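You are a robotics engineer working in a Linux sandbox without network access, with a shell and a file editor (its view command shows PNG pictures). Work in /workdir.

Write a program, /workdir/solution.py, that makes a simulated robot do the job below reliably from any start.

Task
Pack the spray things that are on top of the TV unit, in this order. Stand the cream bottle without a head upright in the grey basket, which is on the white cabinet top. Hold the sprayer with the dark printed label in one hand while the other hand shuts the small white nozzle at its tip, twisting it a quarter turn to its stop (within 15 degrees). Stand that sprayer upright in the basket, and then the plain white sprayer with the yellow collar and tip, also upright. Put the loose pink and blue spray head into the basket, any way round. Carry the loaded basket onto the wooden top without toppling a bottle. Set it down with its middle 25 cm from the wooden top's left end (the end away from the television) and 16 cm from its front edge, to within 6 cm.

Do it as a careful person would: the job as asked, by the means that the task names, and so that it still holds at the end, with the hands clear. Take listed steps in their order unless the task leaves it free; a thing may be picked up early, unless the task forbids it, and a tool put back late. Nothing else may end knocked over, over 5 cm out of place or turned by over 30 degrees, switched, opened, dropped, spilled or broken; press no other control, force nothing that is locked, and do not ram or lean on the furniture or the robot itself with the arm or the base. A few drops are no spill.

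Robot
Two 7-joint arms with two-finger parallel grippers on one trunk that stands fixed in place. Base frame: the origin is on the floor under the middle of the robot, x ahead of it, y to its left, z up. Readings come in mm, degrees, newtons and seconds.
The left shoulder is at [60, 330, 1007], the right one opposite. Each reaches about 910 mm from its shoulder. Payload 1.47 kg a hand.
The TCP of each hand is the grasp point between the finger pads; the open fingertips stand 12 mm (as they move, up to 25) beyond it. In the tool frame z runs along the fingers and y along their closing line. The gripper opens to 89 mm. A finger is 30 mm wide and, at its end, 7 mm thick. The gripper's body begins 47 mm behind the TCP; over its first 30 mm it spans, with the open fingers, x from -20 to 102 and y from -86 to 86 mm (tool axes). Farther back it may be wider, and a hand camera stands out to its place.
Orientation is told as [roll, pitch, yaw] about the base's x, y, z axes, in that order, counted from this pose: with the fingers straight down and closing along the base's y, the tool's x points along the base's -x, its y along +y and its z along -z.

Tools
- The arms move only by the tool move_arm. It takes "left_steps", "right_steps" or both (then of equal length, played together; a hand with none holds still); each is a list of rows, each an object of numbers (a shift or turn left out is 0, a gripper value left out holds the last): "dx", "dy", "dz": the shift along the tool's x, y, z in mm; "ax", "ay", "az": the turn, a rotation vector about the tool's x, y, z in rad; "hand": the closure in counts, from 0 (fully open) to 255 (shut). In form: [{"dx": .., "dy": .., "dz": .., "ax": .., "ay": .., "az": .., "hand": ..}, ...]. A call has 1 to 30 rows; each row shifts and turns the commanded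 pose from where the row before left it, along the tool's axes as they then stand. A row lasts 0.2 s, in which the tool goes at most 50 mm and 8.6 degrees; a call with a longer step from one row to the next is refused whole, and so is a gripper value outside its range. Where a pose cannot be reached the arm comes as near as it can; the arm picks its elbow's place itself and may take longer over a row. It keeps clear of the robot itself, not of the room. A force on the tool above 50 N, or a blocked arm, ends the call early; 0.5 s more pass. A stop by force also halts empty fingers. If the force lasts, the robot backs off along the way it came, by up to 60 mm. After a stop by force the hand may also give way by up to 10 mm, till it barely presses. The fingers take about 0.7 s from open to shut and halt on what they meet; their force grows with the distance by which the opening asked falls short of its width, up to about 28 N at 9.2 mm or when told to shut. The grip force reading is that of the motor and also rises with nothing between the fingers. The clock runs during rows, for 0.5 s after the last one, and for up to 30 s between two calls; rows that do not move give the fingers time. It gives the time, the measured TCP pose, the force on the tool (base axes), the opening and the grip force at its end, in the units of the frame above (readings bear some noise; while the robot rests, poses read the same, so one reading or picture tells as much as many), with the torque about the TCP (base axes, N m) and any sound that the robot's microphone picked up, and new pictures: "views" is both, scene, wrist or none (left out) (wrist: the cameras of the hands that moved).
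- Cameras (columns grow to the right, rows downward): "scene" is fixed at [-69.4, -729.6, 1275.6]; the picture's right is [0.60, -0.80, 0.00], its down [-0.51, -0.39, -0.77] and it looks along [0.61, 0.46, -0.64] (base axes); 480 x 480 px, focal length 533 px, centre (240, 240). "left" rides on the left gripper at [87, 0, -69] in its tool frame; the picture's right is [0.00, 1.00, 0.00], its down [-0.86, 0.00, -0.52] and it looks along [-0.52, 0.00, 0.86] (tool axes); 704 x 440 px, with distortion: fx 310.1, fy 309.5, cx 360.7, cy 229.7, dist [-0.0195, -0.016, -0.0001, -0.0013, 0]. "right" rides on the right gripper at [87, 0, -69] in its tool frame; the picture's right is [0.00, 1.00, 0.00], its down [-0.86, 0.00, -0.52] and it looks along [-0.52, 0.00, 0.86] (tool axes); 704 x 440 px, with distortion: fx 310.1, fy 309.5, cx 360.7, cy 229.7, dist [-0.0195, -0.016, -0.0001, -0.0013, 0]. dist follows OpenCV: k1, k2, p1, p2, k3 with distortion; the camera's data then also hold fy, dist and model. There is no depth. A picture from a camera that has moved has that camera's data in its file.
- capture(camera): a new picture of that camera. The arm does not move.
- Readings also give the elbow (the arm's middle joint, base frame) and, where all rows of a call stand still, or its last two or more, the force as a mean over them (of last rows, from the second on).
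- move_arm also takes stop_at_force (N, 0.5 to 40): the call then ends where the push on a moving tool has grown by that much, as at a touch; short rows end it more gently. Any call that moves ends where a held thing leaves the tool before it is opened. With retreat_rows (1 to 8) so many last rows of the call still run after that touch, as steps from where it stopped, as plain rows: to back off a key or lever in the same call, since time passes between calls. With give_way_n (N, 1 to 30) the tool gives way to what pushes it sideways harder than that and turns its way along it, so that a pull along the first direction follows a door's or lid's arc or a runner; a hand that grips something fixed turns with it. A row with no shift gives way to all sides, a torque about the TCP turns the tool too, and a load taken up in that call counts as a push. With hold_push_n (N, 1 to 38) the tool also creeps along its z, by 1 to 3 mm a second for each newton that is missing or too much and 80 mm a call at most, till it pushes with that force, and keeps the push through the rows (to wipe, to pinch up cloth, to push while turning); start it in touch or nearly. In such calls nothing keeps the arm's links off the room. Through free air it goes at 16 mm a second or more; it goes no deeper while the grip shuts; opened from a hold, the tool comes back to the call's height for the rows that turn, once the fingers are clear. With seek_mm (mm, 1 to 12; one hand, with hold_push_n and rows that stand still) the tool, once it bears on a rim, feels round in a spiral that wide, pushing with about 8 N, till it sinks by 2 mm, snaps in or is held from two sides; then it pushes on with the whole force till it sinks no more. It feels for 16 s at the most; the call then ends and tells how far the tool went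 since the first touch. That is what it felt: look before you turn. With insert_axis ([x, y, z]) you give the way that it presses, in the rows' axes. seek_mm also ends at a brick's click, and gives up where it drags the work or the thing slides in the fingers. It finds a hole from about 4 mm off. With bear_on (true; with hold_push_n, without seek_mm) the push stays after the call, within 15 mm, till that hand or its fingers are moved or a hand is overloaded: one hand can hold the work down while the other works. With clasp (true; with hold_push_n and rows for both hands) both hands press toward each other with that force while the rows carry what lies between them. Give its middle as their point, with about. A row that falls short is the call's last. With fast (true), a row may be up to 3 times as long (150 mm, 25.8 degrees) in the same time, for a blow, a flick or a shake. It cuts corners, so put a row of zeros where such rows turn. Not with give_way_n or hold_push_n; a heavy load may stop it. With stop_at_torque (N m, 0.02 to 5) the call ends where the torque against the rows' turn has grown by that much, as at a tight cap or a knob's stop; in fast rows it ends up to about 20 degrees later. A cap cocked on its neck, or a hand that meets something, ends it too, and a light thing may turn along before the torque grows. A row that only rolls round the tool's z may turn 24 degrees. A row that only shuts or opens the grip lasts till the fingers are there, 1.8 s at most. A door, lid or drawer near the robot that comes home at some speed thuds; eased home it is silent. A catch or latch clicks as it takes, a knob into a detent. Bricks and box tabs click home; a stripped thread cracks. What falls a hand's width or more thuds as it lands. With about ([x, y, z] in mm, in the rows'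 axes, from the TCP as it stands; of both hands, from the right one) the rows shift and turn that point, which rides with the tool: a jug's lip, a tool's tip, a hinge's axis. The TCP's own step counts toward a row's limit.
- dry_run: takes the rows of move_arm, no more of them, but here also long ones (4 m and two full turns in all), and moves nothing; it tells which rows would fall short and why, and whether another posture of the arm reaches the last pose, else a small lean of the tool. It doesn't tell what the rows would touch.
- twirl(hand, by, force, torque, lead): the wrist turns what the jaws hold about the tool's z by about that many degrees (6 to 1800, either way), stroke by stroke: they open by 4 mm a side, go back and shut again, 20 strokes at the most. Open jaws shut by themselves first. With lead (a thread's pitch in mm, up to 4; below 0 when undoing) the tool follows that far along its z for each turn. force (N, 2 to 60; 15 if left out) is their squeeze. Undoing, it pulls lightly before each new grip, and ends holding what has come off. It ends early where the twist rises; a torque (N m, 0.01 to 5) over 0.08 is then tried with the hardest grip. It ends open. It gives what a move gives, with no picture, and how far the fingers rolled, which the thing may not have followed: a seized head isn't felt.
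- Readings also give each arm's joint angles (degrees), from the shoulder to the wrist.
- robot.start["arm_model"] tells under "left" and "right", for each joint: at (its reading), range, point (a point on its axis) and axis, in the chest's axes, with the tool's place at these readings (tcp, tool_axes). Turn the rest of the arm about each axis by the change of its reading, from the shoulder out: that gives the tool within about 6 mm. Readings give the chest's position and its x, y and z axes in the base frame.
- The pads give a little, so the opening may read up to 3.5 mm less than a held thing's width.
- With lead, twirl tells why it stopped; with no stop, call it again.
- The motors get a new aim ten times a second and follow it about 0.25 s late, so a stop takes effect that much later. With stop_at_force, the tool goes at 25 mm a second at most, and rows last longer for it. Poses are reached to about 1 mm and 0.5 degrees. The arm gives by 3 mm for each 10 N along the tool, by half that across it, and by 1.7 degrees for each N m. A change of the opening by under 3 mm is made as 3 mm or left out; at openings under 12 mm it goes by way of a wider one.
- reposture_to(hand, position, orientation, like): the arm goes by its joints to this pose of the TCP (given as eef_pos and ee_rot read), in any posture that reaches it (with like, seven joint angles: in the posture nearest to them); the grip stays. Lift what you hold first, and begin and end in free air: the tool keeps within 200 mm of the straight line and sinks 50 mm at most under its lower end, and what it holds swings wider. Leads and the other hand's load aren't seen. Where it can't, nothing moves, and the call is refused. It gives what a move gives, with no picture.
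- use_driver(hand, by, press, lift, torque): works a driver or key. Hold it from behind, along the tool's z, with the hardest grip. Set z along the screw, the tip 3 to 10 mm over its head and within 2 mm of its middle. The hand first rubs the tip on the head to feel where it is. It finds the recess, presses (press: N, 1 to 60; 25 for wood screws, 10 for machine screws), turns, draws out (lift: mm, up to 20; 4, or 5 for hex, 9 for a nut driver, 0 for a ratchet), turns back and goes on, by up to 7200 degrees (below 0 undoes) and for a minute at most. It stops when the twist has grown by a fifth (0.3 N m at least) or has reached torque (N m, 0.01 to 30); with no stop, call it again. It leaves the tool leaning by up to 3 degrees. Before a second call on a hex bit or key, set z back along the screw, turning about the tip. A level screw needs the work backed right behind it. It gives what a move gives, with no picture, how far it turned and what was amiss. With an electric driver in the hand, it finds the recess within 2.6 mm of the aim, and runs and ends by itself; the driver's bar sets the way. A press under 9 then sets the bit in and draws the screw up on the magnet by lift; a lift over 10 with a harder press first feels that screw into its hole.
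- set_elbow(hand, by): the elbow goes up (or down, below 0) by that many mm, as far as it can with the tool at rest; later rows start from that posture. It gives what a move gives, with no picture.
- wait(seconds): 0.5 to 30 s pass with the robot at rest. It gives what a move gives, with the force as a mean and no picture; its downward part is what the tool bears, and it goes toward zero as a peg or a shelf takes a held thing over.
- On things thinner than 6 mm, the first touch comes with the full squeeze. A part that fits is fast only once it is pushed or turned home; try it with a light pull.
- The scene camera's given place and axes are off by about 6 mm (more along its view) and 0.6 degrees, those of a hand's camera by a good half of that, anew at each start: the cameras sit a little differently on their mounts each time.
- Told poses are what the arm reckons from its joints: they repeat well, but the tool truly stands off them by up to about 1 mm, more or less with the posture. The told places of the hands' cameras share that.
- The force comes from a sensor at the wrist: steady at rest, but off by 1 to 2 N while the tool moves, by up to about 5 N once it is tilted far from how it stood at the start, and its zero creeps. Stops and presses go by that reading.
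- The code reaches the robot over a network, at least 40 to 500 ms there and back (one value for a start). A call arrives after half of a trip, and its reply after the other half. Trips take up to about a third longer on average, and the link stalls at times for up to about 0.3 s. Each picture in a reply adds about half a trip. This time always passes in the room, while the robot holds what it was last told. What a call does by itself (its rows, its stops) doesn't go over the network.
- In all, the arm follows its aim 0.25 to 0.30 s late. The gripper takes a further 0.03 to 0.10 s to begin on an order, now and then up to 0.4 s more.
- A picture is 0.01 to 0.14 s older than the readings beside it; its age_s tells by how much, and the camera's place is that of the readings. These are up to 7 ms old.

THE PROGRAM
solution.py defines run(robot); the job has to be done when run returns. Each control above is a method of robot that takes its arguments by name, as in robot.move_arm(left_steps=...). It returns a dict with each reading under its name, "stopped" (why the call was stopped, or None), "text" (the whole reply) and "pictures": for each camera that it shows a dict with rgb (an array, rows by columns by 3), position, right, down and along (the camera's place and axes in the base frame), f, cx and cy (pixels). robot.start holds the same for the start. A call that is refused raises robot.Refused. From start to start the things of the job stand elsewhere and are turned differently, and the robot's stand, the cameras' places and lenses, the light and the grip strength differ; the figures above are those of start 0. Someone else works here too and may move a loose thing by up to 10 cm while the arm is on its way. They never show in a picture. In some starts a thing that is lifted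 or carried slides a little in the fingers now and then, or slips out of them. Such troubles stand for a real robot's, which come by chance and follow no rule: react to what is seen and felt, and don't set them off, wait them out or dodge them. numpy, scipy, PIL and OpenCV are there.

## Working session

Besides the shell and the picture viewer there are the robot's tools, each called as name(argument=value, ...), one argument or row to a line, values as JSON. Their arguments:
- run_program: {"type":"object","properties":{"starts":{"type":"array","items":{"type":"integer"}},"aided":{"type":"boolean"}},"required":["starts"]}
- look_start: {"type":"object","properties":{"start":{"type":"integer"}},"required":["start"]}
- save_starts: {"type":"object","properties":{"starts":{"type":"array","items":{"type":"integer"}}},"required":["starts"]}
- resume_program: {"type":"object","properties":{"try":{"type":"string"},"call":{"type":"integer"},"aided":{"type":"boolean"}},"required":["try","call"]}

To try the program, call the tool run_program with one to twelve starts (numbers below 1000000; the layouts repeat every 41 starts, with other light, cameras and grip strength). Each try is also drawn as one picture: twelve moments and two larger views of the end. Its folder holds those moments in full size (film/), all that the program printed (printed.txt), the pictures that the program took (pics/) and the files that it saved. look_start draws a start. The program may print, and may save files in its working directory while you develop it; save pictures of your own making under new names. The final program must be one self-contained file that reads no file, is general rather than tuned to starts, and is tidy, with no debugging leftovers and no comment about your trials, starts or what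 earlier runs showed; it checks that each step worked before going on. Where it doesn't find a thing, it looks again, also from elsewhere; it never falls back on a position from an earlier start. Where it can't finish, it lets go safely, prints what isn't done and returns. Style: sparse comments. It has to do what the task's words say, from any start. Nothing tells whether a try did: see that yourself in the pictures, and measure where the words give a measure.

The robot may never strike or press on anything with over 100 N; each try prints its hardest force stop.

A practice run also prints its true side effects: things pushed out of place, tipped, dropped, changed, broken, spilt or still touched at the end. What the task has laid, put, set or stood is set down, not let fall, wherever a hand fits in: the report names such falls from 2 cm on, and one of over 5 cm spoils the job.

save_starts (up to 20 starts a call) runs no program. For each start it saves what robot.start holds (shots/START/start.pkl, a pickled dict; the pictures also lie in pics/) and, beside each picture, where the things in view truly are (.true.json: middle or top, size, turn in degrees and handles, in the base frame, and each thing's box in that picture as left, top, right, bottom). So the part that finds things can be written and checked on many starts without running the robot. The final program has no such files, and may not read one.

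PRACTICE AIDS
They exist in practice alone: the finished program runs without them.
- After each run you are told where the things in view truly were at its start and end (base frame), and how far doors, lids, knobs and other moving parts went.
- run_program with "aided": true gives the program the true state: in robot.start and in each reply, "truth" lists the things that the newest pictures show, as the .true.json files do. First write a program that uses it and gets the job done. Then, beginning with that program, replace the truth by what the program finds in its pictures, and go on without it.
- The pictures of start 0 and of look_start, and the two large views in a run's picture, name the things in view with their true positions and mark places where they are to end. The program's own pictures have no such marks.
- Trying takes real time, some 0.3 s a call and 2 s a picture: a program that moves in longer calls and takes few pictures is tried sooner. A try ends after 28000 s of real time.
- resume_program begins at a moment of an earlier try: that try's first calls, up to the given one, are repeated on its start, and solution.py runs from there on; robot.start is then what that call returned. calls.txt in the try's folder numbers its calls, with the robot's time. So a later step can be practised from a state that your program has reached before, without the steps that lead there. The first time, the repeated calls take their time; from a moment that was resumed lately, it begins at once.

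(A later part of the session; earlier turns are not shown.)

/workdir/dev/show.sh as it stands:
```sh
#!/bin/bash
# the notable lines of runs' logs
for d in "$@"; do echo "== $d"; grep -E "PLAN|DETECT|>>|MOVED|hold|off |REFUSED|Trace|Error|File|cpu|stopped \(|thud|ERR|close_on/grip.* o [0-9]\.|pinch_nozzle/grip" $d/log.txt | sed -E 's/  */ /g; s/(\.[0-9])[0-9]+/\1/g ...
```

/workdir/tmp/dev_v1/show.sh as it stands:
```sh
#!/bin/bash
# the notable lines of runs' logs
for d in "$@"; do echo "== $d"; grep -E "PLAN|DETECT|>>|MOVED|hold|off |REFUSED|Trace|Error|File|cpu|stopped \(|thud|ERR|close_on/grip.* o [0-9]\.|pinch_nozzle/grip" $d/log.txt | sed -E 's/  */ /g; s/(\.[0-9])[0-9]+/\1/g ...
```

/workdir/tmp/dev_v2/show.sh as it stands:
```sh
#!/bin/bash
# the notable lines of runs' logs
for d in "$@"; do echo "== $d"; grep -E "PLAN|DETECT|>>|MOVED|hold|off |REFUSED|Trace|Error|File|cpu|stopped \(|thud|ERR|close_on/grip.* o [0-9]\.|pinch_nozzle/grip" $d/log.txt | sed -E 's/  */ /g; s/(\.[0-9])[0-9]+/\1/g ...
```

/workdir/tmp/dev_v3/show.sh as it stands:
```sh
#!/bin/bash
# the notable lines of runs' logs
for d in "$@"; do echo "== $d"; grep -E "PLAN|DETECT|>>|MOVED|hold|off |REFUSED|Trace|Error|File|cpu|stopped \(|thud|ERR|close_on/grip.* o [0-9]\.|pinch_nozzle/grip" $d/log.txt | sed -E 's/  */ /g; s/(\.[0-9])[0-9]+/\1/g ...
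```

run_program(
  starts=[121,104,24,13,32,33,109,99],
  aided=true,
)

```text
start 121: the program ran to its end; ended at 366 s after 167 calls; force stops 0; side effects: none; picture: runs/023_start121/film.png
truly, at the start (base frame, mm): spray bottle middle [646.0, -103.0, 519.0], turned 3.0 degrees; grey basket top [602.0, 126.0, 423.0], turned 169.0 degrees; garden sprayer middle [600.0, -363.0, 519.0], turned -90.0 degrees; triggerless white spray head nozzle middle [600.0, -315.0, 645.0], turned to 90.0 degrees (shut 0.0, open 90.0); triggerless sprayer middle [600.0, -533.0, 519.0], turned -90.0 degrees; pink and blue spray head middle [734.0, -33.0, 535.0], turned 78.0 degrees; basket middle [602.0, 126.0, 473.0], turned 169.0 degrees; wooden tv unit top top [660.0, -290.0, 442.0], turned -90.0 degrees; triggerless white spray head middle [600.0, -359.0, 550.0], turned -90.0 degrees; triggerless yellow-tipped spray head nozzle middle [600.0, -485.0, 645.0], turned to 90.0 degrees (shut 0.0, open 90.0); triggerless yellow-tipped spray head middle [600.0, -529.0, 550.0], turned -90.0 degrees; tv light switch middle [803.0, 70.0, 625.0], turned to 6.0 degrees (shut -6.0, open 6.0); wall lights switch middle [803.0, 101.0, 625.0], turned to 6.0 degrees (shut -6.0, open 6.0); ceiling light switch middle [803.0, 132.0, 625.0], turned to 6.0 degrees (shut -6.0, open 6.0)
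truly, at the end (base frame, mm): spray bottle middle [629.0, -213.0, 522.0], turned 32.0 degrees; grey basket top [633.0, -257.0, 445.0], turned -180.0 degrees; garden sprayer middle [717.0, -297.0, 522.0], turned -124.0 degrees; triggerless white spray head nozzle middle [744.0, -257.0, 648.0], turned to 0.0 degrees (shut 0.0, open 90.0); triggerless sprayer middle [549.0, -301.0, 522.0], turned -3.0 degrees; pink and blue spray head middle [534.0, -190.0, 538.0], turned 100.0 degrees; basket middle [633.0, -257.0, 495.0], turned -180.0 degrees; wooden tv unit top top [660.0, -290.0, 442.0], turned -90.0 degrees; triggerless yellow-tipped spray head nozzle middle [500.0, -298.0, 648.0], turned to 90.0 degrees (shut 0.0, open 90.0); triggerless yellow-tipped spray head middle [545.0, -300.0, 553.0], turned -3.0 degrees; triggerless white spray head middle [719.0, -294.0, 553.0], turned -124.0 degrees; pink and blue spray head trigger middle [539.0, -219.0, 488.0], turned to -0.0 degrees (shut 0.0, open 20.0)
truly, parts that move: triggerless white spray head nozzle turns from 0 (shut) to 90 (open) degrees: 90 at the start, -0 to 90 on the way, 0 at the end; triggerless yellow-tipped spray head nozzle turns from 0 (shut) to 90 (open) degrees: 90 at the start, 90 to 90 on the way, 90 at the end; tv light switch turns from -6 (shut) to 6 (open) degrees: 6 at the start, 6 to 6 on the way, 6 at the end; wall lights switch turns from -6 (shut) to 6 (open) degrees: 6 at the start, 6 to 6 on the way, 6 at the end; ceiling light switch turns from -6 (shut) to 6 (open) degrees: 6 at the start, 6 to 6 on the way, 6 at the end; pink and blue spray head trigger turns from 0 (shut) to 20 (open) degrees: -0 at the start, -0 to -0 on the way, -0 at the end; pink and blue spray head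 nozzle turns from 0 (shut) to 90 (open) degrees: 90 at the start, 90 to 90 on the way, 90 at the end; left white drawer slides from 0 (shut) to 260 (open) mm: 0 at the start, 0 to 0 on the way, 0 at the end
Setback: the place for the pink and blue spray head has changed.
Setback: the basket is not where it was.
All done.

start 104: the program ran to its end; ended at 326 s after 157 calls; force stops 0; side effects: none; picture: runs/023_start104/film.png
truly, at the start (base frame, mm): spray bottle middle [470.0, -177.0, 519.0], turned -91.0 degrees; grey basket top [476.0, 102.0, 423.0], turned -14.0 degrees; garden sprayer middle [500.0, -378.0, 519.0], turned -90.0 degrees; triggerless white spray head nozzle middle [500.0, -329.0, 645.0], turned to 90.0 degrees (shut 0.0, open 90.0); triggerless sprayer middle [500.0, -548.0, 519.0], turned -90.0 degrees; pink and blue spray head middle [647.0, 31.0, 513.0], turned 68.0 degrees; basket middle [476.0, 102.0, 473.0], turned -14.0 degrees; wooden tv unit top top [560.0, -340.0, 442.0], turned -90.0 degrees; ceiling light switch middle [703.0, 82.0, 625.0], turned to 6.0 degrees (shut -6.0, open 6.0); wall lights switch middle [703.0, 51.0, 625.0], turned to 6.0 degrees (shut -6.0, open 6.0); tv light switch middle [703.0, 20.0, 625.0], turned to 6.0 degrees (shut -6.0, open 6.0); triggerless white spray head middle [500.0, -374.0, 550.0], turned -90.0 degrees; triggerless yellow-tipped spray head nozzle middle [500.0, -499.0, 645.0], turned to 90.0 degrees (shut 0.0, open 90.0); pink and blue spray head trigger middle [636.0, 4.0, 463.0], turned to -0.0 degrees (shut 0.0, open 20.0); triggerless yellow-tipped spray head middle [500.0, -544.0, 550.0], turned -90.0 degrees
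truly, at the end (base frame, mm): spray bottle middle [535.0, -263.0, 522.0], turned -59.0 degrees; grey basket top [537.0, -308.0, 445.0], turned 1.0 degrees; garden sprayer middle [622.0, -350.0, 522.0], turned -121.0 degrees; triggerless white spray head nozzle middle [647.0, -309.0, 648.0], turned to 0.0 degrees (shut 0.0, open 90.0); triggerless sprayer middle [452.0, -352.0, 522.0], turned 2.0 degrees; pink and blue spray head middle [623.0, -247.0, 538.0], turned 128.0 degrees; basket middle [537.0, -308.0, 495.0], turned 1.0 degrees; wooden tv unit top top [560.0, -340.0, 442.0], turned -90.0 degrees; triggerless yellow-tipped spray head nozzle middle [404.0, -354.0, 648.0], turned to 90.0 degrees (shut 0.0, open 90.0); triggerless yellow-tipped spray head middle [449.0, -352.0, 553.0], turned 2.0 degrees; triggerless white spray head middle [624.0, -347.0, 553.0], turned -121.0 degrees; basket middle [370.0, 850.0, 813.0], turned -4.0 degrees
truly, parts that move: triggerless white spray head nozzle turns from 0 (shut) to 90 (open) degrees: 90 at the start, -0 to 90 on the way, 0 at the end; ceiling light switch turns from -6 (shut) to 6 (open) degrees: 6 at the start, 6 to 6 on the way, 6 at the end; wall lights switch turns from -6 (shut) to 6 (open) degrees: 6 at the start, 6 to 6 on the way, 6 at the end; tv light switch turns from -6 (shut) to 6 (open) degrees: 6 at the start, 6 to 6 on the way, 6 at the end; triggerless yellow-tipped spray head nozzle turns from 0 (shut) to 90 (open) degrees: 90 at the start, 90 to 90 on the way, 90 at the end; pink and blue spray head trigger turns from 0 (shut) to 20 (open) degrees: -0 at the start, -0 to -0 on the way, -0 at the end; pink and blue spray head nozzle turns from 0 (shut) to 90 (open) degrees: 90 at the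 start, 90 to 90 on the way, 90 at the end; right white drawer slides from 0 (shut) to 260 (open) mm: 0 at the start, 0 to 0 on the way, 0 at the end
All done.

start 24: the program ran to its end; ended at 350 s after 166 calls; force stops 0; side effects: none; picture: runs/023_start24/film.png
truly, at the start (base frame, mm): spray bottle middle [483.0, -159.0, 519.0], turned 179.0 degrees; grey basket top [545.0, 108.0, 423.0], turned -96.0 degrees; garden sprayer middle [455.0, -320.0, 519.0], turned -90.0 degrees; triggerless white spray head nozzle middle [455.0, -271.0, 645.0], turned to 90.0 degrees (shut 0.0, open 90.0); triggerless sprayer middle [455.0, -490.0, 519.0], turned -90.0 degrees; pink and blue spray head middle [561.0, -161.0, 464.0], turned -150.0 degrees; basket middle [545.0, 108.0, 473.0], turned -96.0 degrees; wooden tv unit top top [560.0, -340.0, 442.0], turned -90.0 degrees; ceiling light switch middle [703.0, 82.0, 625.0], turned to 6.0 degrees (shut -6.0, open 6.0); wall lights switch middle [703.0, 51.0, 625.0], turned to 6.0 degrees (shut -6.0, open 6.0); tv light switch middle [703.0, 20.0, 625.0], turned to 6.0 degrees (shut -6.0, open 6.0); triggerless white spray head middle [455.0, -316.0, 550.0], turned -90.0 degrees; triggerless yellow-tipped spray head nozzle middle [455.0, -441.0, 645.0], turned to 90.0 degrees (shut 0.0, open 90.0); triggerless yellow-tipped spray head middle [455.0, -486.0, 550.0], turned -90.0 degrees; pink and blue spray head nozzle middle [558.0, -68.0, 454.0], turned to 90.0 degrees (shut 0.0, open 90.0); pink and blue spray head trigger middle [556.0, -104.0, 458.0], turned to -0.0 degrees (shut 0.0, open 20.0)
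truly, at the end (base frame, mm): spray bottle middle [542.0, -209.0, 522.0], turned -147.0 degrees; grey basket top [558.0, -307.0, 445.0], turned -108.0 degrees; garden sprayer middle [602.0, -313.0, 522.0], turned -141.0 degrees; triggerless white spray head nozzle middle [640.0, -282.0, 648.0], turned to 0.0 degrees (shut 0.0, open 90.0); triggerless sprayer middle [498.0, -374.0, 522.0], turned -22.0 degrees; pink and blue spray head middle [599.0, -416.0, 538.0], turned -12.0 degrees; basket middle [558.0, -307.0, 495.0], turned -108.0 degrees; wooden tv unit top top [560.0, -340.0, 442.0], turned -90.0 degrees; triggerless yellow-tipped spray head nozzle middle [453.0, -356.0, 648.0], turned to 90.0 degrees (shut 0.0, open 90.0); triggerless yellow-tipped spray head middle [495.0, -373.0, 553.0], turned -22.0 degrees; triggerless white spray head middle [605.0, -311.0, 553.0], turned -141.0 degrees; pink and blue spray head trigger middle [570.0, -410.0, 488.0], turned to -0.0 degrees (shut 0.0, open 20.0); pink and blue spray head nozzle middle [549.0, -405.0, 461.0], turned to 90.0 degrees (shut 0.0, open 90.0); basket middle [370.0, 850.0, 813.0], turned -4.0 degrees
truly, parts that move: triggerless white spray head nozzle turns from 0 (shut) to 90 (open) degrees: 90 at the start, -0 to 90 on the way, 0 at the end; ceiling light switch turns from -6 (shut) to 6 (open) degrees: 6 at the start, 6 to 6 on the way, 6 at the end; wall lights switch turns from -6 (shut) to 6 (open) degrees: 6 at the start, 6 to 6 on the way, 6 at the end; tv light switch turns from -6 (shut) to 6 (open) degrees: 6 at the start, 6 to 6 on the way, 6 at the end; triggerless yellow-tipped spray head nozzle turns from 0 (shut) to 90 (open) degrees: 90 at the start, 90 to 90 on the way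, 90 at the end; pink and blue spray head nozzle turns from 0 (shut) to 90 (open) degrees: 90 at the start, 90 to 90 on the way, 90 at the end; pink and blue spray head trigger turns from 0 (shut) to 20 (open) degrees: -0 at the start, -0 to -0 on the way, -0 at the end; right white drawer slides from 0 (shut) to 260 (open) mm: 0 at the start, 0 to 0 on the way, 0 at the end
All done.

start 13: the program ran to its end; ended at 558 s after 288 calls; force stops 0; side effects: none; picture: runs/023_start13/film.png
truly, at the start (base frame, mm): spray bottle middle [600.0, -212.0, 519.0], turned -90.0 degrees; grey basket top [623.0, 177.0, 423.0], turned -16.0 degrees; garden sprayer middle [600.0, -362.0, 519.0], turned -90.0 degrees; triggerless white spray head nozzle middle [600.0, -314.0, 645.0], turned to 90.0 degrees (shut 0.0, open 90.0); triggerless sprayer middle [600.0, -532.0, 519.0], turned -90.0 degrees; pink and blue spray head middle [755.0, 49.0, 519.0], turned 34.0 degrees; basket middle [623.0, 177.0, 473.0], turned -16.0 degrees; wooden tv unit top top [660.0, -290.0, 442.0], turned -90.0 degrees; triggerless white spray head middle [600.0, -358.0, 550.0], turned -90.0 degrees; ceiling light switch middle [803.0, 132.0, 625.0], turned to 6.0 degrees (shut -6.0, open 6.0); wall lights switch middle [803.0, 101.0, 625.0], turned to 6.0 degrees (shut -6.0, open 6.0); tv light switch middle [803.0, 70.0, 625.0], turned to 6.0 degrees (shut -6.0, open 6.0); triggerless yellow-tipped spray head nozzle middle [600.0, -484.0, 645.0], turned to 90.0 degrees (shut 0.0, open 90.0); triggerless yellow-tipped spray head middle [600.0, -528.0, 550.0], turned -90.0 degrees
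truly, at the end (base frame, mm): spray bottle middle [568.0, 297.0, 500.0], turned -50.0 degrees; grey basket top [560.0, 254.0, 423.0], turned -12.0 degrees; garden sprayer middle [633.0, 191.0, 500.0], turned -129.0 degrees; triggerless white spray head nozzle middle [663.0, 229.0, 626.0], turned to 0.0 degrees (shut 0.0, open 90.0); triggerless sprayer middle [462.0, 228.0, 500.0], turned -79.0 degrees; pink and blue spray head middle [532.0, 205.0, 516.0], turned 149.0 degrees; basket middle [560.0, 254.0, 473.0], turned -12.0 degrees; wooden tv unit top top [660.0, -290.0, 442.0], turned -90.0 degrees; triggerless yellow-tipped spray head nozzle middle [453.0, 276.0, 626.0], turned to 90.0 degrees (shut 0.0, open 90.0); triggerless yellow-tipped spray head middle [462.0, 232.0, 531.0], turned -79.0 degrees; triggerless white spray head middle [635.0, 194.0, 531.0], turned -129.0 degrees
truly, parts that move: triggerless white spray head nozzle turns from 0 (shut) to 90 (open) degrees: 90 at the start, -0 to 90 on the way, 0 at the end; ceiling light switch turns from -6 (shut) to 6 (open) degrees: 6 at the start, 6 to 6 on the way, 6 at the end; wall lights switch turns from -6 (shut) to 6 (open) degrees: 6 at the start, 6 to 6 on the way, 6 at the end; tv light switch turns from -6 (shut) to 6 (open) degrees: 6 at the start, 6 to 6 on the way, 6 at the end; triggerless yellow-tipped spray head nozzle turns from 0 (shut) to 90 (open) degrees: 90 at the start, 90 to 90 on the way, 90 at the end; pink and blue spray head trigger turns from 0 (shut) to 20 (open) degrees: -0 at the start, -0 to -0 on the way, -0 at the end; pink and blue spray head nozzle turns from 0 (shut) to 90 (open) degrees: 90 at the start, 90 to 90 on the way, 90 at the end; right white drawer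 slides from 0 (shut) to 260 (open) mm: 0 at the start, 0 to 0 on the way, 0 at the end
Setback: the pink and blue spray head may have moved.
Setback: the right arm has no posture for its goal.
Setback: the right arm has no posture for its goal.
Setback: the labelled sprayer may have moved.
Setback: the plain sprayer may have moved.
Setback: the cream bottle may have moved.
Setback: the right arm has no posture for its goal.
Setback: the right arm has no posture for its goal.
Setback: the basket was in the way of the pink and blue spray head.
Stopping: too many tries.
Not done: packing the pink and blue spray head, carrying the basket.

start 32: the program ran to its end; ended at 526 s after 250 calls; force stops 0; side effects: none; picture: runs/023_start32/film.png
truly, at the start (base frame, mm): spray bottle middle [600.0, -274.0, 519.0], turned -90.0 degrees; grey basket top [550.0, 115.0, 423.0], turned 97.0 degrees; garden sprayer middle [600.0, -424.0, 519.0], turned -90.0 degrees; triggerless white spray head nozzle middle [600.0, -376.0, 645.0], turned to 90.0 degrees (shut 0.0, open 90.0); triggerless sprayer middle [600.0, -594.0, 519.0], turned -90.0 degrees; pink and blue spray head middle [716.0, 62.0, 442.0], turned -2.0 degrees; basket middle [550.0, 115.0, 473.0], turned 97.0 degrees; wooden tv unit top top [660.0, -340.0, 442.0], turned -90.0 degrees; wall lights switch middle [803.0, 51.0, 625.0], turned to 6.0 degrees (shut -6.0, open 6.0); ceiling light switch middle [803.0, 82.0, 625.0], turned to 6.0 degrees (shut -6.0, open 6.0); tv light switch middle [803.0, 20.0, 625.0], turned to 6.0 degrees (shut -6.0, open 6.0)
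truly, at the end (base frame, mm): spray bottle middle [637.0, -261.0, 522.0], turned 43.0 degrees; grey basket top [634.0, -303.0, 445.0], turned -180.0 degrees; garden sprayer middle [550.0, -347.0, 522.0], turned -36.0 degrees; triggerless white spray head nozzle middle [511.0, -318.0, 648.0], turned to 0.0 degrees (shut 0.0, open 90.0); triggerless sprayer middle [718.0, -340.0, 522.0], turned 67.0 degrees; pink and blue spray head middle [544.0, -276.0, 538.0], turned -83.0 degrees; basket middle [634.0, -303.0, 495.0], turned -180.0 degrees; wooden tv unit top top [660.0, -340.0, 442.0], turned -90.0 degrees; triggerless white spray head middle [547.0, -345.0, 553.0], turned -36.0 degrees; triggerless yellow-tipped spray head nozzle middle [700.0, -385.0, 648.0], turned to 90.0 degrees (shut 0.0, open 90.0); triggerless yellow-tipped spray head middle [717.0, -343.0, 553.0], turned 67.0 degrees; pink and blue spray head trigger middle [540.0, -247.0, 488.0], turned to -0.0 degrees (shut 0.0, open 20.0)
truly, parts that move: triggerless white spray head nozzle turns from 0 (shut) to 90 (open) degrees: 90 at the start, -0 to 90 on the way, 0 at the end; wall lights switch turns from -6 (shut) to 6 (open) degrees: 6 at the start, 6 to 6 on the way, 6 at the end; ceiling light switch turns from -6 (shut) to 6 (open) degrees: 6 at the start, 6 to 6 on the way, 6 at the end; tv light switch turns from -6 (shut) to 6 (open) degrees: 6 at the start, 6 to 6 on the way, 6 at the end; pink and blue spray head trigger turns from 0 (shut) to 20 (open) degrees: -0 at the start, -0 to -0 on the way, -0 at the end; pink and blue spray head nozzle turns from 0 (shut) to 90 (open) degrees: 90 at the start, 90 to 90 on the way, 90 at the end; triggerless yellow-tipped spray head nozzle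 turns from 0 (shut) to 90 (open) degrees: 90 at the start, 90 to 90 on the way, 90 at the end; right white drawer slides from 0 (shut) to 260 (open) mm: 0 at the start, 0 to 0 on the way, 0 at the end
Setback: the basket was in the way of the pink and blue spray head.
All done.

start 33: the program ran to its end; ended at 695 s after 337 calls; force stops 0; side effects: none; picture: runs/023_start33/film.png
truly, at the start (base frame, mm): spray bottle middle [505.0, -257.0, 519.0], turned 5.0 degrees; grey basket top [433.0, 249.0, 423.0], turned 91.0 degrees; garden sprayer middle [535.0, -370.0, 519.0], turned -90.0 degrees; triggerless white spray head nozzle middle [535.0, -322.0, 645.0], turned to 90.0 degrees (shut 0.0, open 90.0); triggerless sprayer middle [535.0, -540.0, 519.0], turned -90.0 degrees; pink and blue spray head middle [659.0, 106.0, 451.0], turned -88.0 degrees; basket middle [433.0, 249.0, 473.0], turned 91.0 degrees; wooden tv unit top top [560.0, -390.0, 442.0], turned -90.0 degrees; ceiling light switch middle [703.0, 32.0, 625.0], turned to 6.0 degrees (shut -6.0, open 6.0); wall lights switch middle [703.0, 1.0, 625.0], turned to 6.0 degrees (shut -6.0, open 6.0); tv light switch middle [703.0, -30.0, 625.0], turned to 6.0 degrees (shut -6.0, open 6.0); triggerless white spray head middle [535.0, -366.0, 550.0], turned -90.0 degrees; triggerless yellow-tipped spray head nozzle middle [535.0, -492.0, 645.0], turned to 90.0 degrees (shut 0.0, open 90.0); triggerless yellow-tipped spray head middle [535.0, -536.0, 550.0], turned -90.0 degrees; pink and blue spray head nozzle middle [662.0, 28.0, 502.0], turned to 90.0 degrees (shut 0.0, open 90.0)
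truly, at the end (base frame, mm): spray bottle middle [617.0, -374.0, 522.0], turned 66.0 degrees; grey basket top [555.0, -354.0, 445.0], turned 93.0 degrees; garden sprayer middle [505.0, -288.0, 522.0], turned -115.0 degrees; triggerless white spray head nozzle middle [526.0, -244.0, 648.0], turned to 0.0 degrees (shut 0.0, open 90.0); triggerless sprayer middle [579.0, -454.0, 508.0], turned -41.0 degrees; pink and blue spray head middle [555.0, -317.0, 467.0], turned 128.0 degrees; basket middle [555.0, -354.0, 495.0], turned 93.0 degrees; wooden tv unit top top [560.0, -390.0, 442.0], turned -90.0 degrees; triggerless white spray head middle [507.0, -285.0, 553.0], turned -115.0 degrees; triggerless yellow-tipped spray head nozzle middle [674.0, -487.0, 598.0], turned to 90.0 degrees (shut 0.0, open 90.0); triggerless yellow-tipped spray head middle [605.0, -464.0, 522.0], turned -41.0 degrees; bottle brush middle [635.0, 730.0, 792.0], turned -90.0 degrees
truly, parts that move: triggerless white spray head nozzle turns from 0 (shut) to 90 (open) degrees: 90 at the start, -0 to 90 on the way, 0 at the end; ceiling light switch turns from -6 (shut) to 6 (open) degrees: 6 at the start, 6 to 6 on the way, 6 at the end; wall lights switch turns from -6 (shut) to 6 (open) degrees: 6 at the start, 6 to 6 on the way, 6 at the end; tv light switch turns from -6 (shut) to 6 (open) degrees: 6 at the start, 6 to 6 on the way, 6 at the end; triggerless yellow-tipped spray head nozzle turns from 0 (shut) to 90 (open) degrees: 90 at the start, 90 to 90 on the way, 90 at the end; pink and blue spray head nozzle turns from 0 (shut) to 90 (open) degrees: 90 at the start, 90 to 90 on the way, 90 at the end; pink and blue spray head trigger turns from 0 (shut) to 20 (open) degrees: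 -0 at the start, -0 to -0 on the way, -0 at the end; right white drawer slides from 0 (shut) to 260 (open) mm: 0 at the start, 0 to 0 on the way, 0 at the end
Setback: the right arm was refused a move: it found no way there; nothing moved.
Setback: the right arm was refused a move: it found no way there; nothing moved.
Setback: the right arm has no posture for its goal.
Setback: the basket is not where it was.
Setback: the basket and the cream bottle and the labelled sprayer and the pink and blue spray head and the plain sprayer may have moved.
Setback: the right arm has no posture for its goal.
Setback: the basket and the labelled sprayer and the pink and blue spray head and the plain sprayer may have moved.
Setback: the right arm has no posture for its goal.
Setback: the cream bottle may have moved.
Setback: the right arm has no posture for its goal.
Stopping: too many tries.
Not done: packing the plain sprayer.

start 109: the simulator could not run this start; take another

start 99: the program ran to its end; ended at 413 s after 176 calls; force stops 0; side effects: none; picture: runs/023_start99/film.png
truly, at the start (base frame, mm): spray bottle middle [505.0, -194.0, 519.0], turned 93.0 degrees; grey basket top [468.0, 71.0, 423.0], turned -3.0 degrees; garden sprayer middle [500.0, -398.0, 519.0], turned -90.0 degrees; triggerless white spray head nozzle middle [500.0, -349.0, 645.0], turned to 90.0 degrees (shut 0.0, open 90.0); triggerless sprayer middle [500.0, -568.0, 519.0], turned -90.0 degrees; pink and blue spray head middle [651.0, -5.0, 515.0], turned 60.0 degrees; basket middle [468.0, 71.0, 473.0], turned -3.0 degrees; wooden tv unit top top [560.0, -340.0, 442.0], turned -90.0 degrees; triggerless white spray head middle [500.0, -394.0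, 550.0], turned -90.0 degrees; triggerless yellow-tipped spray head nozzle middle [500.0, -519.0, 645.0], turned to 90.0 degrees (shut 0.0, open 90.0); triggerless yellow-tipped spray head middle [500.0, -564.0, 550.0], turned -90.0 degrees; tv light switch middle [703.0, 21.0, 625.0], turned to 6.0 degrees (shut -6.0, open 6.0); wall lights switch middle [703.0, 52.0, 625.0], turned to 6.0 degrees (shut -6.0, open 6.0); ceiling light switch middle [703.0, 83.0, 625.0], turned to 6.0 degrees (shut -6.0, open 6.0)
truly, at the end (base frame, mm): spray bottle middle [617.0, -343.0, 522.0], turned 108.0 degrees; grey basket top [532.0, -304.0, 445.0], turned 0.0 degrees; garden sprayer middle [535.0, -269.0, 522.0], turned -118.0 degrees; triggerless white spray head nozzle middle [557.0, -226.0, 648.0], turned to 0.0 degrees (shut 0.0, open 90.0); triggerless sprayer middle [452.0, -349.0, 522.0], turned 2.0 degrees; pink and blue spray head middle [652.0, -270.0, 538.0], turned -46.0 degrees; basket middle [532.0, -304.0, 495.0], turned 0.0 degrees; wooden tv unit top top [560.0, -340.0, 442.0], turned -90.0 degrees; triggerless yellow-tipped spray head nozzle middle [403.0, -351.0, 648.0], turned to 90.0 degrees (shut 0.0, open 90.0); triggerless yellow-tipped spray head middle [448.0, -349.0, 553.0], turned 2.0 degrees; triggerless white spray head middle [536.0, -266.0, 553.0], turned -118.0 degrees
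truly, parts that move: triggerless white spray head nozzle turns from 0 (shut) to 90 (open) degrees: 90 at the start, -0 to 90 on the way, 0 at the end; triggerless yellow-tipped spray head nozzle turns from 0 (shut) to 90 (open) degrees: 90 at the start, 90 to 90 on the way, 90 at the end; tv light switch turns from -6 (shut) to 6 (open) degrees: 6 at the start, 6 to 6 on the way, 6 at the end; wall lights switch turns from -6 (shut) to 6 (open) degrees: 6 at the start, 6 to 6 on the way, 6 at the end; ceiling light switch turns from -6 (shut) to 6 (open) degrees: 6 at the start, 6 to 6 on the way, 6 at the end; pink and blue spray head trigger turns from 0 (shut) to 20 (open) degrees: -0 at the start, -0 to -0 on the way, -0 at the end; pink and blue spray head nozzle turns from 0 (shut) to 90 (open) degrees: 90 at the start, 90 to 90 on the way, 90 at the end
Setback: the place for the pink and blue spray head has changed.
All done.
```

```bash
cd /workdir && ls runs | tail -12; for s in 121 104 24 32 99; do echo == $s; grep -E "BOTH|PLAN the basket|move_basket/spy_close/close_on.*o [0-9]\.|shut" runs/023_start$s/log.txt | grep -E "BOTH|basket" | sed -E 's/  */ /g' | cut -c1-190; done
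```

```text
020_start120
020_start121
020_start99
021_start121
022_start121
023_start104
023_start121
023_start13
023_start24
023_start32
023_start33
023_start99
== 121
PLAN the basket left w 3.2 cost 6.9 heading -51 tilt 20 goal [ 633.4 -253.7 442. ] tilt 0 sway 0
PLAN the basket left w 3.2 cost 8.1 heading -52 tilt 20 goal [ 633.4 -253.7 442. ] tilt 0 sway 0
PLAN the basket right w 3.2 cost 8.1 heading 78 tilt 13 goal [ 633.4 -253.7 442. ] tilt 0 sway 0
154 t338 BOTH deliver/move_basket/glide_together [575. 250.2 543.2] F [ 0.7 4.5 -1.2] o 3.0 [597.3 8.2 527.8] F [-1.2 -3.6 -2.3] o 3.0 
155 t344 BOTH deliver/move_basket/glide_together [567.5 -89.3 541.3] F [1.1 5.2 0.1] o 3.0 [ 634.1 -323.6 528.6] F [-1.3 -3.7 -3.3] o 3.0 
156 t346 BOTH deliver/move_basket/glide_together [ 583.3 -137.5 541. ] F [ 0.9 5.2 -0.1] o 3.0 [ 652.3 -371.1 528.2] F [-2. -4.2 -3.7] o 3.0 
157 t348 BOTH move_basket/lower/glide_together [ 584. -139.2 521.5] F [0.9 2. 0.2] o 3.0 [ 653. -372.6 505.3] F [-1.3 -1.4 -1.7] o 3.0 stopped in row 10 (left hand): the force on the tool ch
158 t350 BOTH move_basket/lower/glide_together [ 583.5 -139.3 521.4] F [1.1 3. 0.3] o 3.0 [ 653.4 -372.5 505.3] F [-2. -1.4 -0.5] o 3.0 stopped in row 3 (left hand): the force on the tool ch
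== 104
PLAN the basket left w 3.2 cost 3.6 heading -103 tilt 13 goal [ 532.6 -304.3 442. ] tilt 0 sway 0
PLAN the basket right w 3.2 cost 3.6 heading 76 tilt 13 goal [ 532.6 -304.3 442. ] tilt 0 sway 0
144 t299 BOTH deliver/move_basket/glide_together [434.9 233.1 529.7] F [ 0. 2.8 -1.8] o 3.2 [470.4 -12.1 528.2] F [ 0.2 -3.4 0.7] o 3.2 
145 t305 BOTH deliver/move_basket/glide_together [ 445.8 -138.6 530.7] F [ 0.1 3.1 -2.7] o 3.7 [ 536.2 -370.4 528.2] F [ 0.6 -3.4 0.6] o 3.2 
146 t307 BOTH deliver/move_basket/glide_together [ 462.5 -190. 530.9] F [ 0. 3.6 -2.5] o 3.7 [ 555.8 -420.4 528.4] F [ 0.7 -4.3 0.8] o 3.2 
147 t309 BOTH move_basket/lower/glide_together [ 463.6 -191.6 511.8] F [-0.5 0.9 0.3] o 3.2 [ 557.7 -421.5 511.9] F [ 0.3 -2.2 0.6] o 3.2 stopped in row 9 (right hand): the force on the tool
148 t310 BOTH move_basket/lower/glide_together [ 464.2 -191.1 511.8] F [-0.6 0.7 0.1] o 3.2 [ 557.8 -421.3 511.9] F [ 0.2 -0.8 1.2] o 3.2 stopped in row 2 (left hand): the force on the tool 
== 24
PLAN the basket left w 3.2 cost 6.8 heading -55 tilt 20 goal [ 547.1 -304.7 442. ] tilt 0 sway 0
PLAN the basket right w 3.2 cost 6.8 heading 34 tilt 20 goal [ 547.1 -304.7 442. ] tilt 0 sway 0
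149 t317 BOTH deliver/move_basket/glide_together [437.8 150.5 530.3] F [-0.2 3.7 -2.2] o 3.3 [602. -59.7 541.5] F [-0.3 -3.4 -1.8] o 6.8 
150 t323 BOTH deliver/move_basket/glide_together [ 427.6 -196.5 528.7] F [-0.6 4.7 -2. ] o 3.3 [ 557.8 -428.6 541.9] F [ 0.1 -4.1 -2. ] o 6.8 
151 t325 BOTH deliver/move_basket/glide_together [ 446.3 -248.5 530. ] F [ 0.5 3.2 -2.4] o 3.3 [ 573.5 -479.9 542.2] F [-0.8 -3. -1.1] o 5.9 
152 t328 BOTH move_basket/lower/glide_together [ 446.6 -249.7 506.5] F [-0.4 2.6 0.5] o 3.3 [ 573.8 -481. 518.2] F [-0.7 -2.9 -0.2] o 5.9 stopped in row 11 (right hand): the force on the too
153 t329 BOTH move_basket/lower/glide_together [ 446.7 -250. 506.5] F [-1.2 2.9 1.4] o 3.3 [ 573.6 -481.4 518.2] F [ 0. -2.8 -0.8] o 5.9 stopped in row 2 (left hand): the force on the tool c
== 32
PLAN the basket left w 3.2 cost 5.3 heading -123 tilt 20 goal [562.2 257. 420. ] tilt 0 sway 0
PLAN the basket right w 3.2 cost 5.3 heading 56 tilt 20 goal [562.2 257. 420. ] tilt 0 sway 0
121 t258 BOTH plan_pick/move_basket/glide_together [653.2 206.7 508.9] F [ 3.5 0.2 -1.9] o 3.3 [432.2 115.5 507.3] F [-3.3 -0.2 -1.5] o 3.3 
122 t263 BOTH plan_pick/move_basket/glide_together [638.3 370.8 509.3] F [ 3.9 0.5 -1.2] o 3.3 [448.7 225.2 508.4] F [-3.4 -1. -1.8] o 3.3 
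123 t266 BOTH move_basket/lower/glide_together [640.1 370.7 484.8] F [ 1.1 0.4 -0.1] o 3.3 [449.9 225.9 483.9] F [-1.6 -0.7 0.1] o 3.3 stopped in row 11 (left hand): the force on the tool ch
124 t267 BOTH move_basket/lower/glide_together [641.5 370.7 485. ] F [1. 0.1 0.3] o 3.3 [451.3 226. 483.6] F [-0.9 -0.4 0.3] o 3.3 stopped in row 3 (left hand): the force on the tool changed
PLAN the basket left w 3.2 cost 10.0 heading -109 tilt 20 goal [582.2 132. 420. ] tilt 0 sway 0
PLAN the basket right w 3.2 cost 10.0 heading 22 tilt 13 goal [582.2 132. 420. ] tilt 0 sway 0
212 t453 BOTH deliver/move_basket/glide_together [646.6 356.5 509.2] F [ 3.5 1. -2.1] o 3.3 [460.9 202.5 505.8] F [-3.8 -1.8 -1.1] o 3.3 
213 t458 BOTH deliver/move_basket/glide_together [518.4 247.6 510.9] F [ 0.5 2.1 -1.3] o 3.3 [590.1 16. 509.6] F [-0.8 -1.7 -1.4] o 3.3 
214 t461 BOTH move_basket/lower/glide_together [518.3 247. 485. ] F [0.2 0.9 1.1] o 3.3 [591.2 15.5 483.2] F [-0.5 -1. -0.2] o 3.3 stopped in row 12 (left hand): the force on the tool change
215 t462 BOTH move_basket/lower/glide_together [519. 246.7 484.9] F [ 1.2 0.6 -0.2] o 3.3 [591.1 15.3 483.2] F [-0.9 -1.2 0.6] o 3.3 stopped in row 3 (left hand): the force on the tool chang
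PLAN the basket left w 3.2 cost 5.1 heading -40 tilt 20 goal [ 634.3 -303. 442. ] tilt 0 sway 0
PLAN the basket right w 3.2 cost 5.1 heading 90 tilt 13 goal [ 634.3 -303. 442. ] tilt 0 sway 0
236 t497 BOTH deliver/move_basket/glide_together [470.7 246.9 530.5] F [-0.3 2.1 -1.2] o 4.8 [587. 13.8 529.8] F [ 0.8 -2.3 -1.4] o 3.3 
237 t504 BOTH deliver/move_basket/glide_together [ 505.2 -133. 533.5] F [-0.2 2.4 -2. ] o 4.8 [ 625.1 -364.2 530.1] F [ 0.5 -2.3 -0.7] o 3.3 
238 t506 BOTH deliver/move_basket/glide_together [ 524.1 -187.3 533.5] F [-0.9 2.8 -1.6] o 4.8 [ 643.5 -418.4 530.4] F [ 0.8 -3. -0.9] o 3.3 
239 t508 BOTH move_basket/lower/glide_together [ 525.1 -188. 507.7] F [-1.3 2.8 -0.2] o 4.8 [ 645.2 -418.8 505.4] F [ 1.2 -3. -1.5] o 3.3 stopped in row 11 (right hand): the force on the too
240 t510 BOTH move_basket/lower/glide_together [ 525.1 -188.4 507.6] F [-0.6 1.7 0.1] o 4.8 [ 645.5 -419. 505.3] F [ 0.6 -1.3 -1.4] o 3.3 stopped in row 3 (left hand): the force on the tool 
== 99
PLAN the basket left w 3.2 cost 3.8 heading -92 tilt 13 goal [ 532. -305.9 442. ] tilt 0 sway 0
PLAN the basket right w 3.2 cost 3.8 heading 87 tilt 13 goal [ 532. -305.9 442. ] tilt 0 sway 0
163 t383 BOTH deliver/move_basket/glide_together [401.3 189.3 531. ] F [-0.5 2.7 -1.4] o 3.2 [478.3 -44.7 530.6] F [ 0.5 -2.8 -1.9] o 3.2 
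164 t390 BOTH deliver/move_basket/glide_together [ 450.7 -143.7 530.3] F [ 0.6 3.4 -2.3] o 3.6 [ 536.5 -375. 527.5] F [-0.4 -3.1 -1.2] o 3.2 
165 t392 BOTH deliver/move_basket/glide_together [ 467.9 -190.4 529.7] F [ 1.1 3. -2.4] o 3.6 [ 554.6 -421.3 526.9] F [-1.8 -3.6 -0.8] o 3.2 
166 t394 BOTH move_basket/lower/glide_together [ 468.1 -191.2 507.1] F [-0.1 2.2 -1.5] o 3.2 [ 554.4 -422.4 505.4] F [-0.4 -2.3 -0.2] o 3.2 stopped in row 10 (right hand): the force on the t
167 t396 BOTH move_basket/lower/glide_together [ 468.5 -191.8 506.5] F [0. 3.3 0.6] o 3.2 [ 555.3 -422.7 505.5] F [ 0.3 -3.5 -1.3] o 3.2 stopped in row 2 (left hand): the force on the tool c
```

```bash
cd /workdir && dev/show.sh runs/023_start13 | grep -v DETECT | tail -45
```

```text
== runs/023_start13
PLAN cream bottle left w 37 cost 0.9 heading -48 tilt 44 goal [632.9 218.1 423. ] tilt 0 sway [0. 0. 0.]
 hold crea 1 q0.5 g0.0 e4.5 t2 change [4.4 2.8]
PLAN labelled sprayer right w 19 cost 1.5 heading 90 tilt 35 goal [692.1 114.5 423. ] tilt 0 sway [0. 0. 0.]
 hold labe 2 q0.4 g0.0 e6.9/2 t1 change [8.2 2.2]
 hold labe 1 q0.5 g0.0 e4.1/2 change [3.9 2.3]
PLAN plain sprayer right w 19 cost 1.3 heading 90 tilt 12 goal [528.5 159.6 423. ] tilt 0 sway [0. 0. 0.]
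 hold plai 1 q0.6 g0.0 e4.6/0 change [3.3 1.1]
PLAN basket left w 3.2 cost 1.7 heading -106 tilt 13 goal [558.2 254.2 420. ] tilt 0 sway 0
PLAN basket right w 3.2 cost 1.7 heading 25 tilt 20 goal [558.2 254.2 420. ] tilt 0 sway 0
>> Setback: head may have moved.
PLAN basket left w 3.2 cost 1.9 heading -105 tilt 13 goal [558.2 254.2 420. ] tilt 0 sway 0
PLAN basket right w 3.2 cost 1.9 heading 25 tilt 20 goal [558.2 254.2 420. ] tilt 0 sway 0
>> Setback: right arm has no posture for its goal.
PLAN basket left w 3.2 cost 2.0 heading -102 tilt 13 goal [558.2 254.2 420. ] tilt 0 sway 0
PLAN basket right w 3.2 cost 2.0 heading 26 tilt 20 goal [558.2 254.2 420. ] tilt 0 sway 0
>> Setback: right arm has no posture for its goal.
PLAN basket left w 3.2 cost 1.9 heading -105 tilt 13 goal [558.2 254.2 420. ] tilt 0 sway 0
PLAN basket right w 3.2 cost 1.9 heading 26 tilt 20 goal [558.2 254.2 420. ] tilt 0 sway 0
>> Setback: labelled sprayer may have moved.
PLAN basket left w 3.2 cost 2.1 heading -104 tilt 13 goal [558.2 254.2 420. ] tilt 0 sway 0
>> Setback: plain sprayer may have moved.
PLAN basket left w 3.2 cost 2.2 heading -102 tilt 13 goal [558.2 254.2 420. ] tilt 0 sway 0
>> Setback: cream bottle may have moved.
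PLAN basket left w 3.2 cost 1.7 heading -104 tilt 13 goal [558.2 254.2 420. ] tilt 0 sway 0
PLAN basket right w 3.2 cost 1.7 heading 26 tilt 20 goal [558.2 254.2 420. ] tilt 0 sway 0
>> Setback: right arm has no posture for its goal.
PLAN basket left w 3.2 cost 1.7 heading -102 tilt 13 goal [558.2 254.2 420. ] tilt 0 sway 0
PLAN basket right w 3.2 cost 1.7 heading 27 tilt 20 goal [558.2 254.2 420. ] tilt 0 sway 0
>> Setback: right arm has no posture for its goal.
PLAN basket left w 3.2 cost 1.8 heading -101 tilt 13 goal [558.2 254.2 420. ] tilt 0 sway 0
PLAN basket right w 3.2 cost 1.8 heading 26 tilt 20 goal [558.2 254.2 420. ] tilt 0 sway 0
>> Setback: basket was in way of head.
PLAN head left w 4.4 cost 3.2 heading -9 tilt 47 goal [541.2 199.5 517. ] tilt 180 sway [-50. 0. 0.]
 hold pink 1 q0.5 g0.3 e1.6 t170/0 change [ 9.9 11.4]
280 t534 r check_hold/side_view/travel [601.4 28.2 785.3] F [0. 0.6 0.6] o 30.0 1.0 
281 look r set_down/check_hold/side_view/look
 hold pink 2 q0.5 g0.3 e0.4 t171/1 change [ 8.3 10.8]
>> Stopping: too many tries.
>> Not done: packing head, carrying basket.
cpu 185.3 MB 432
```

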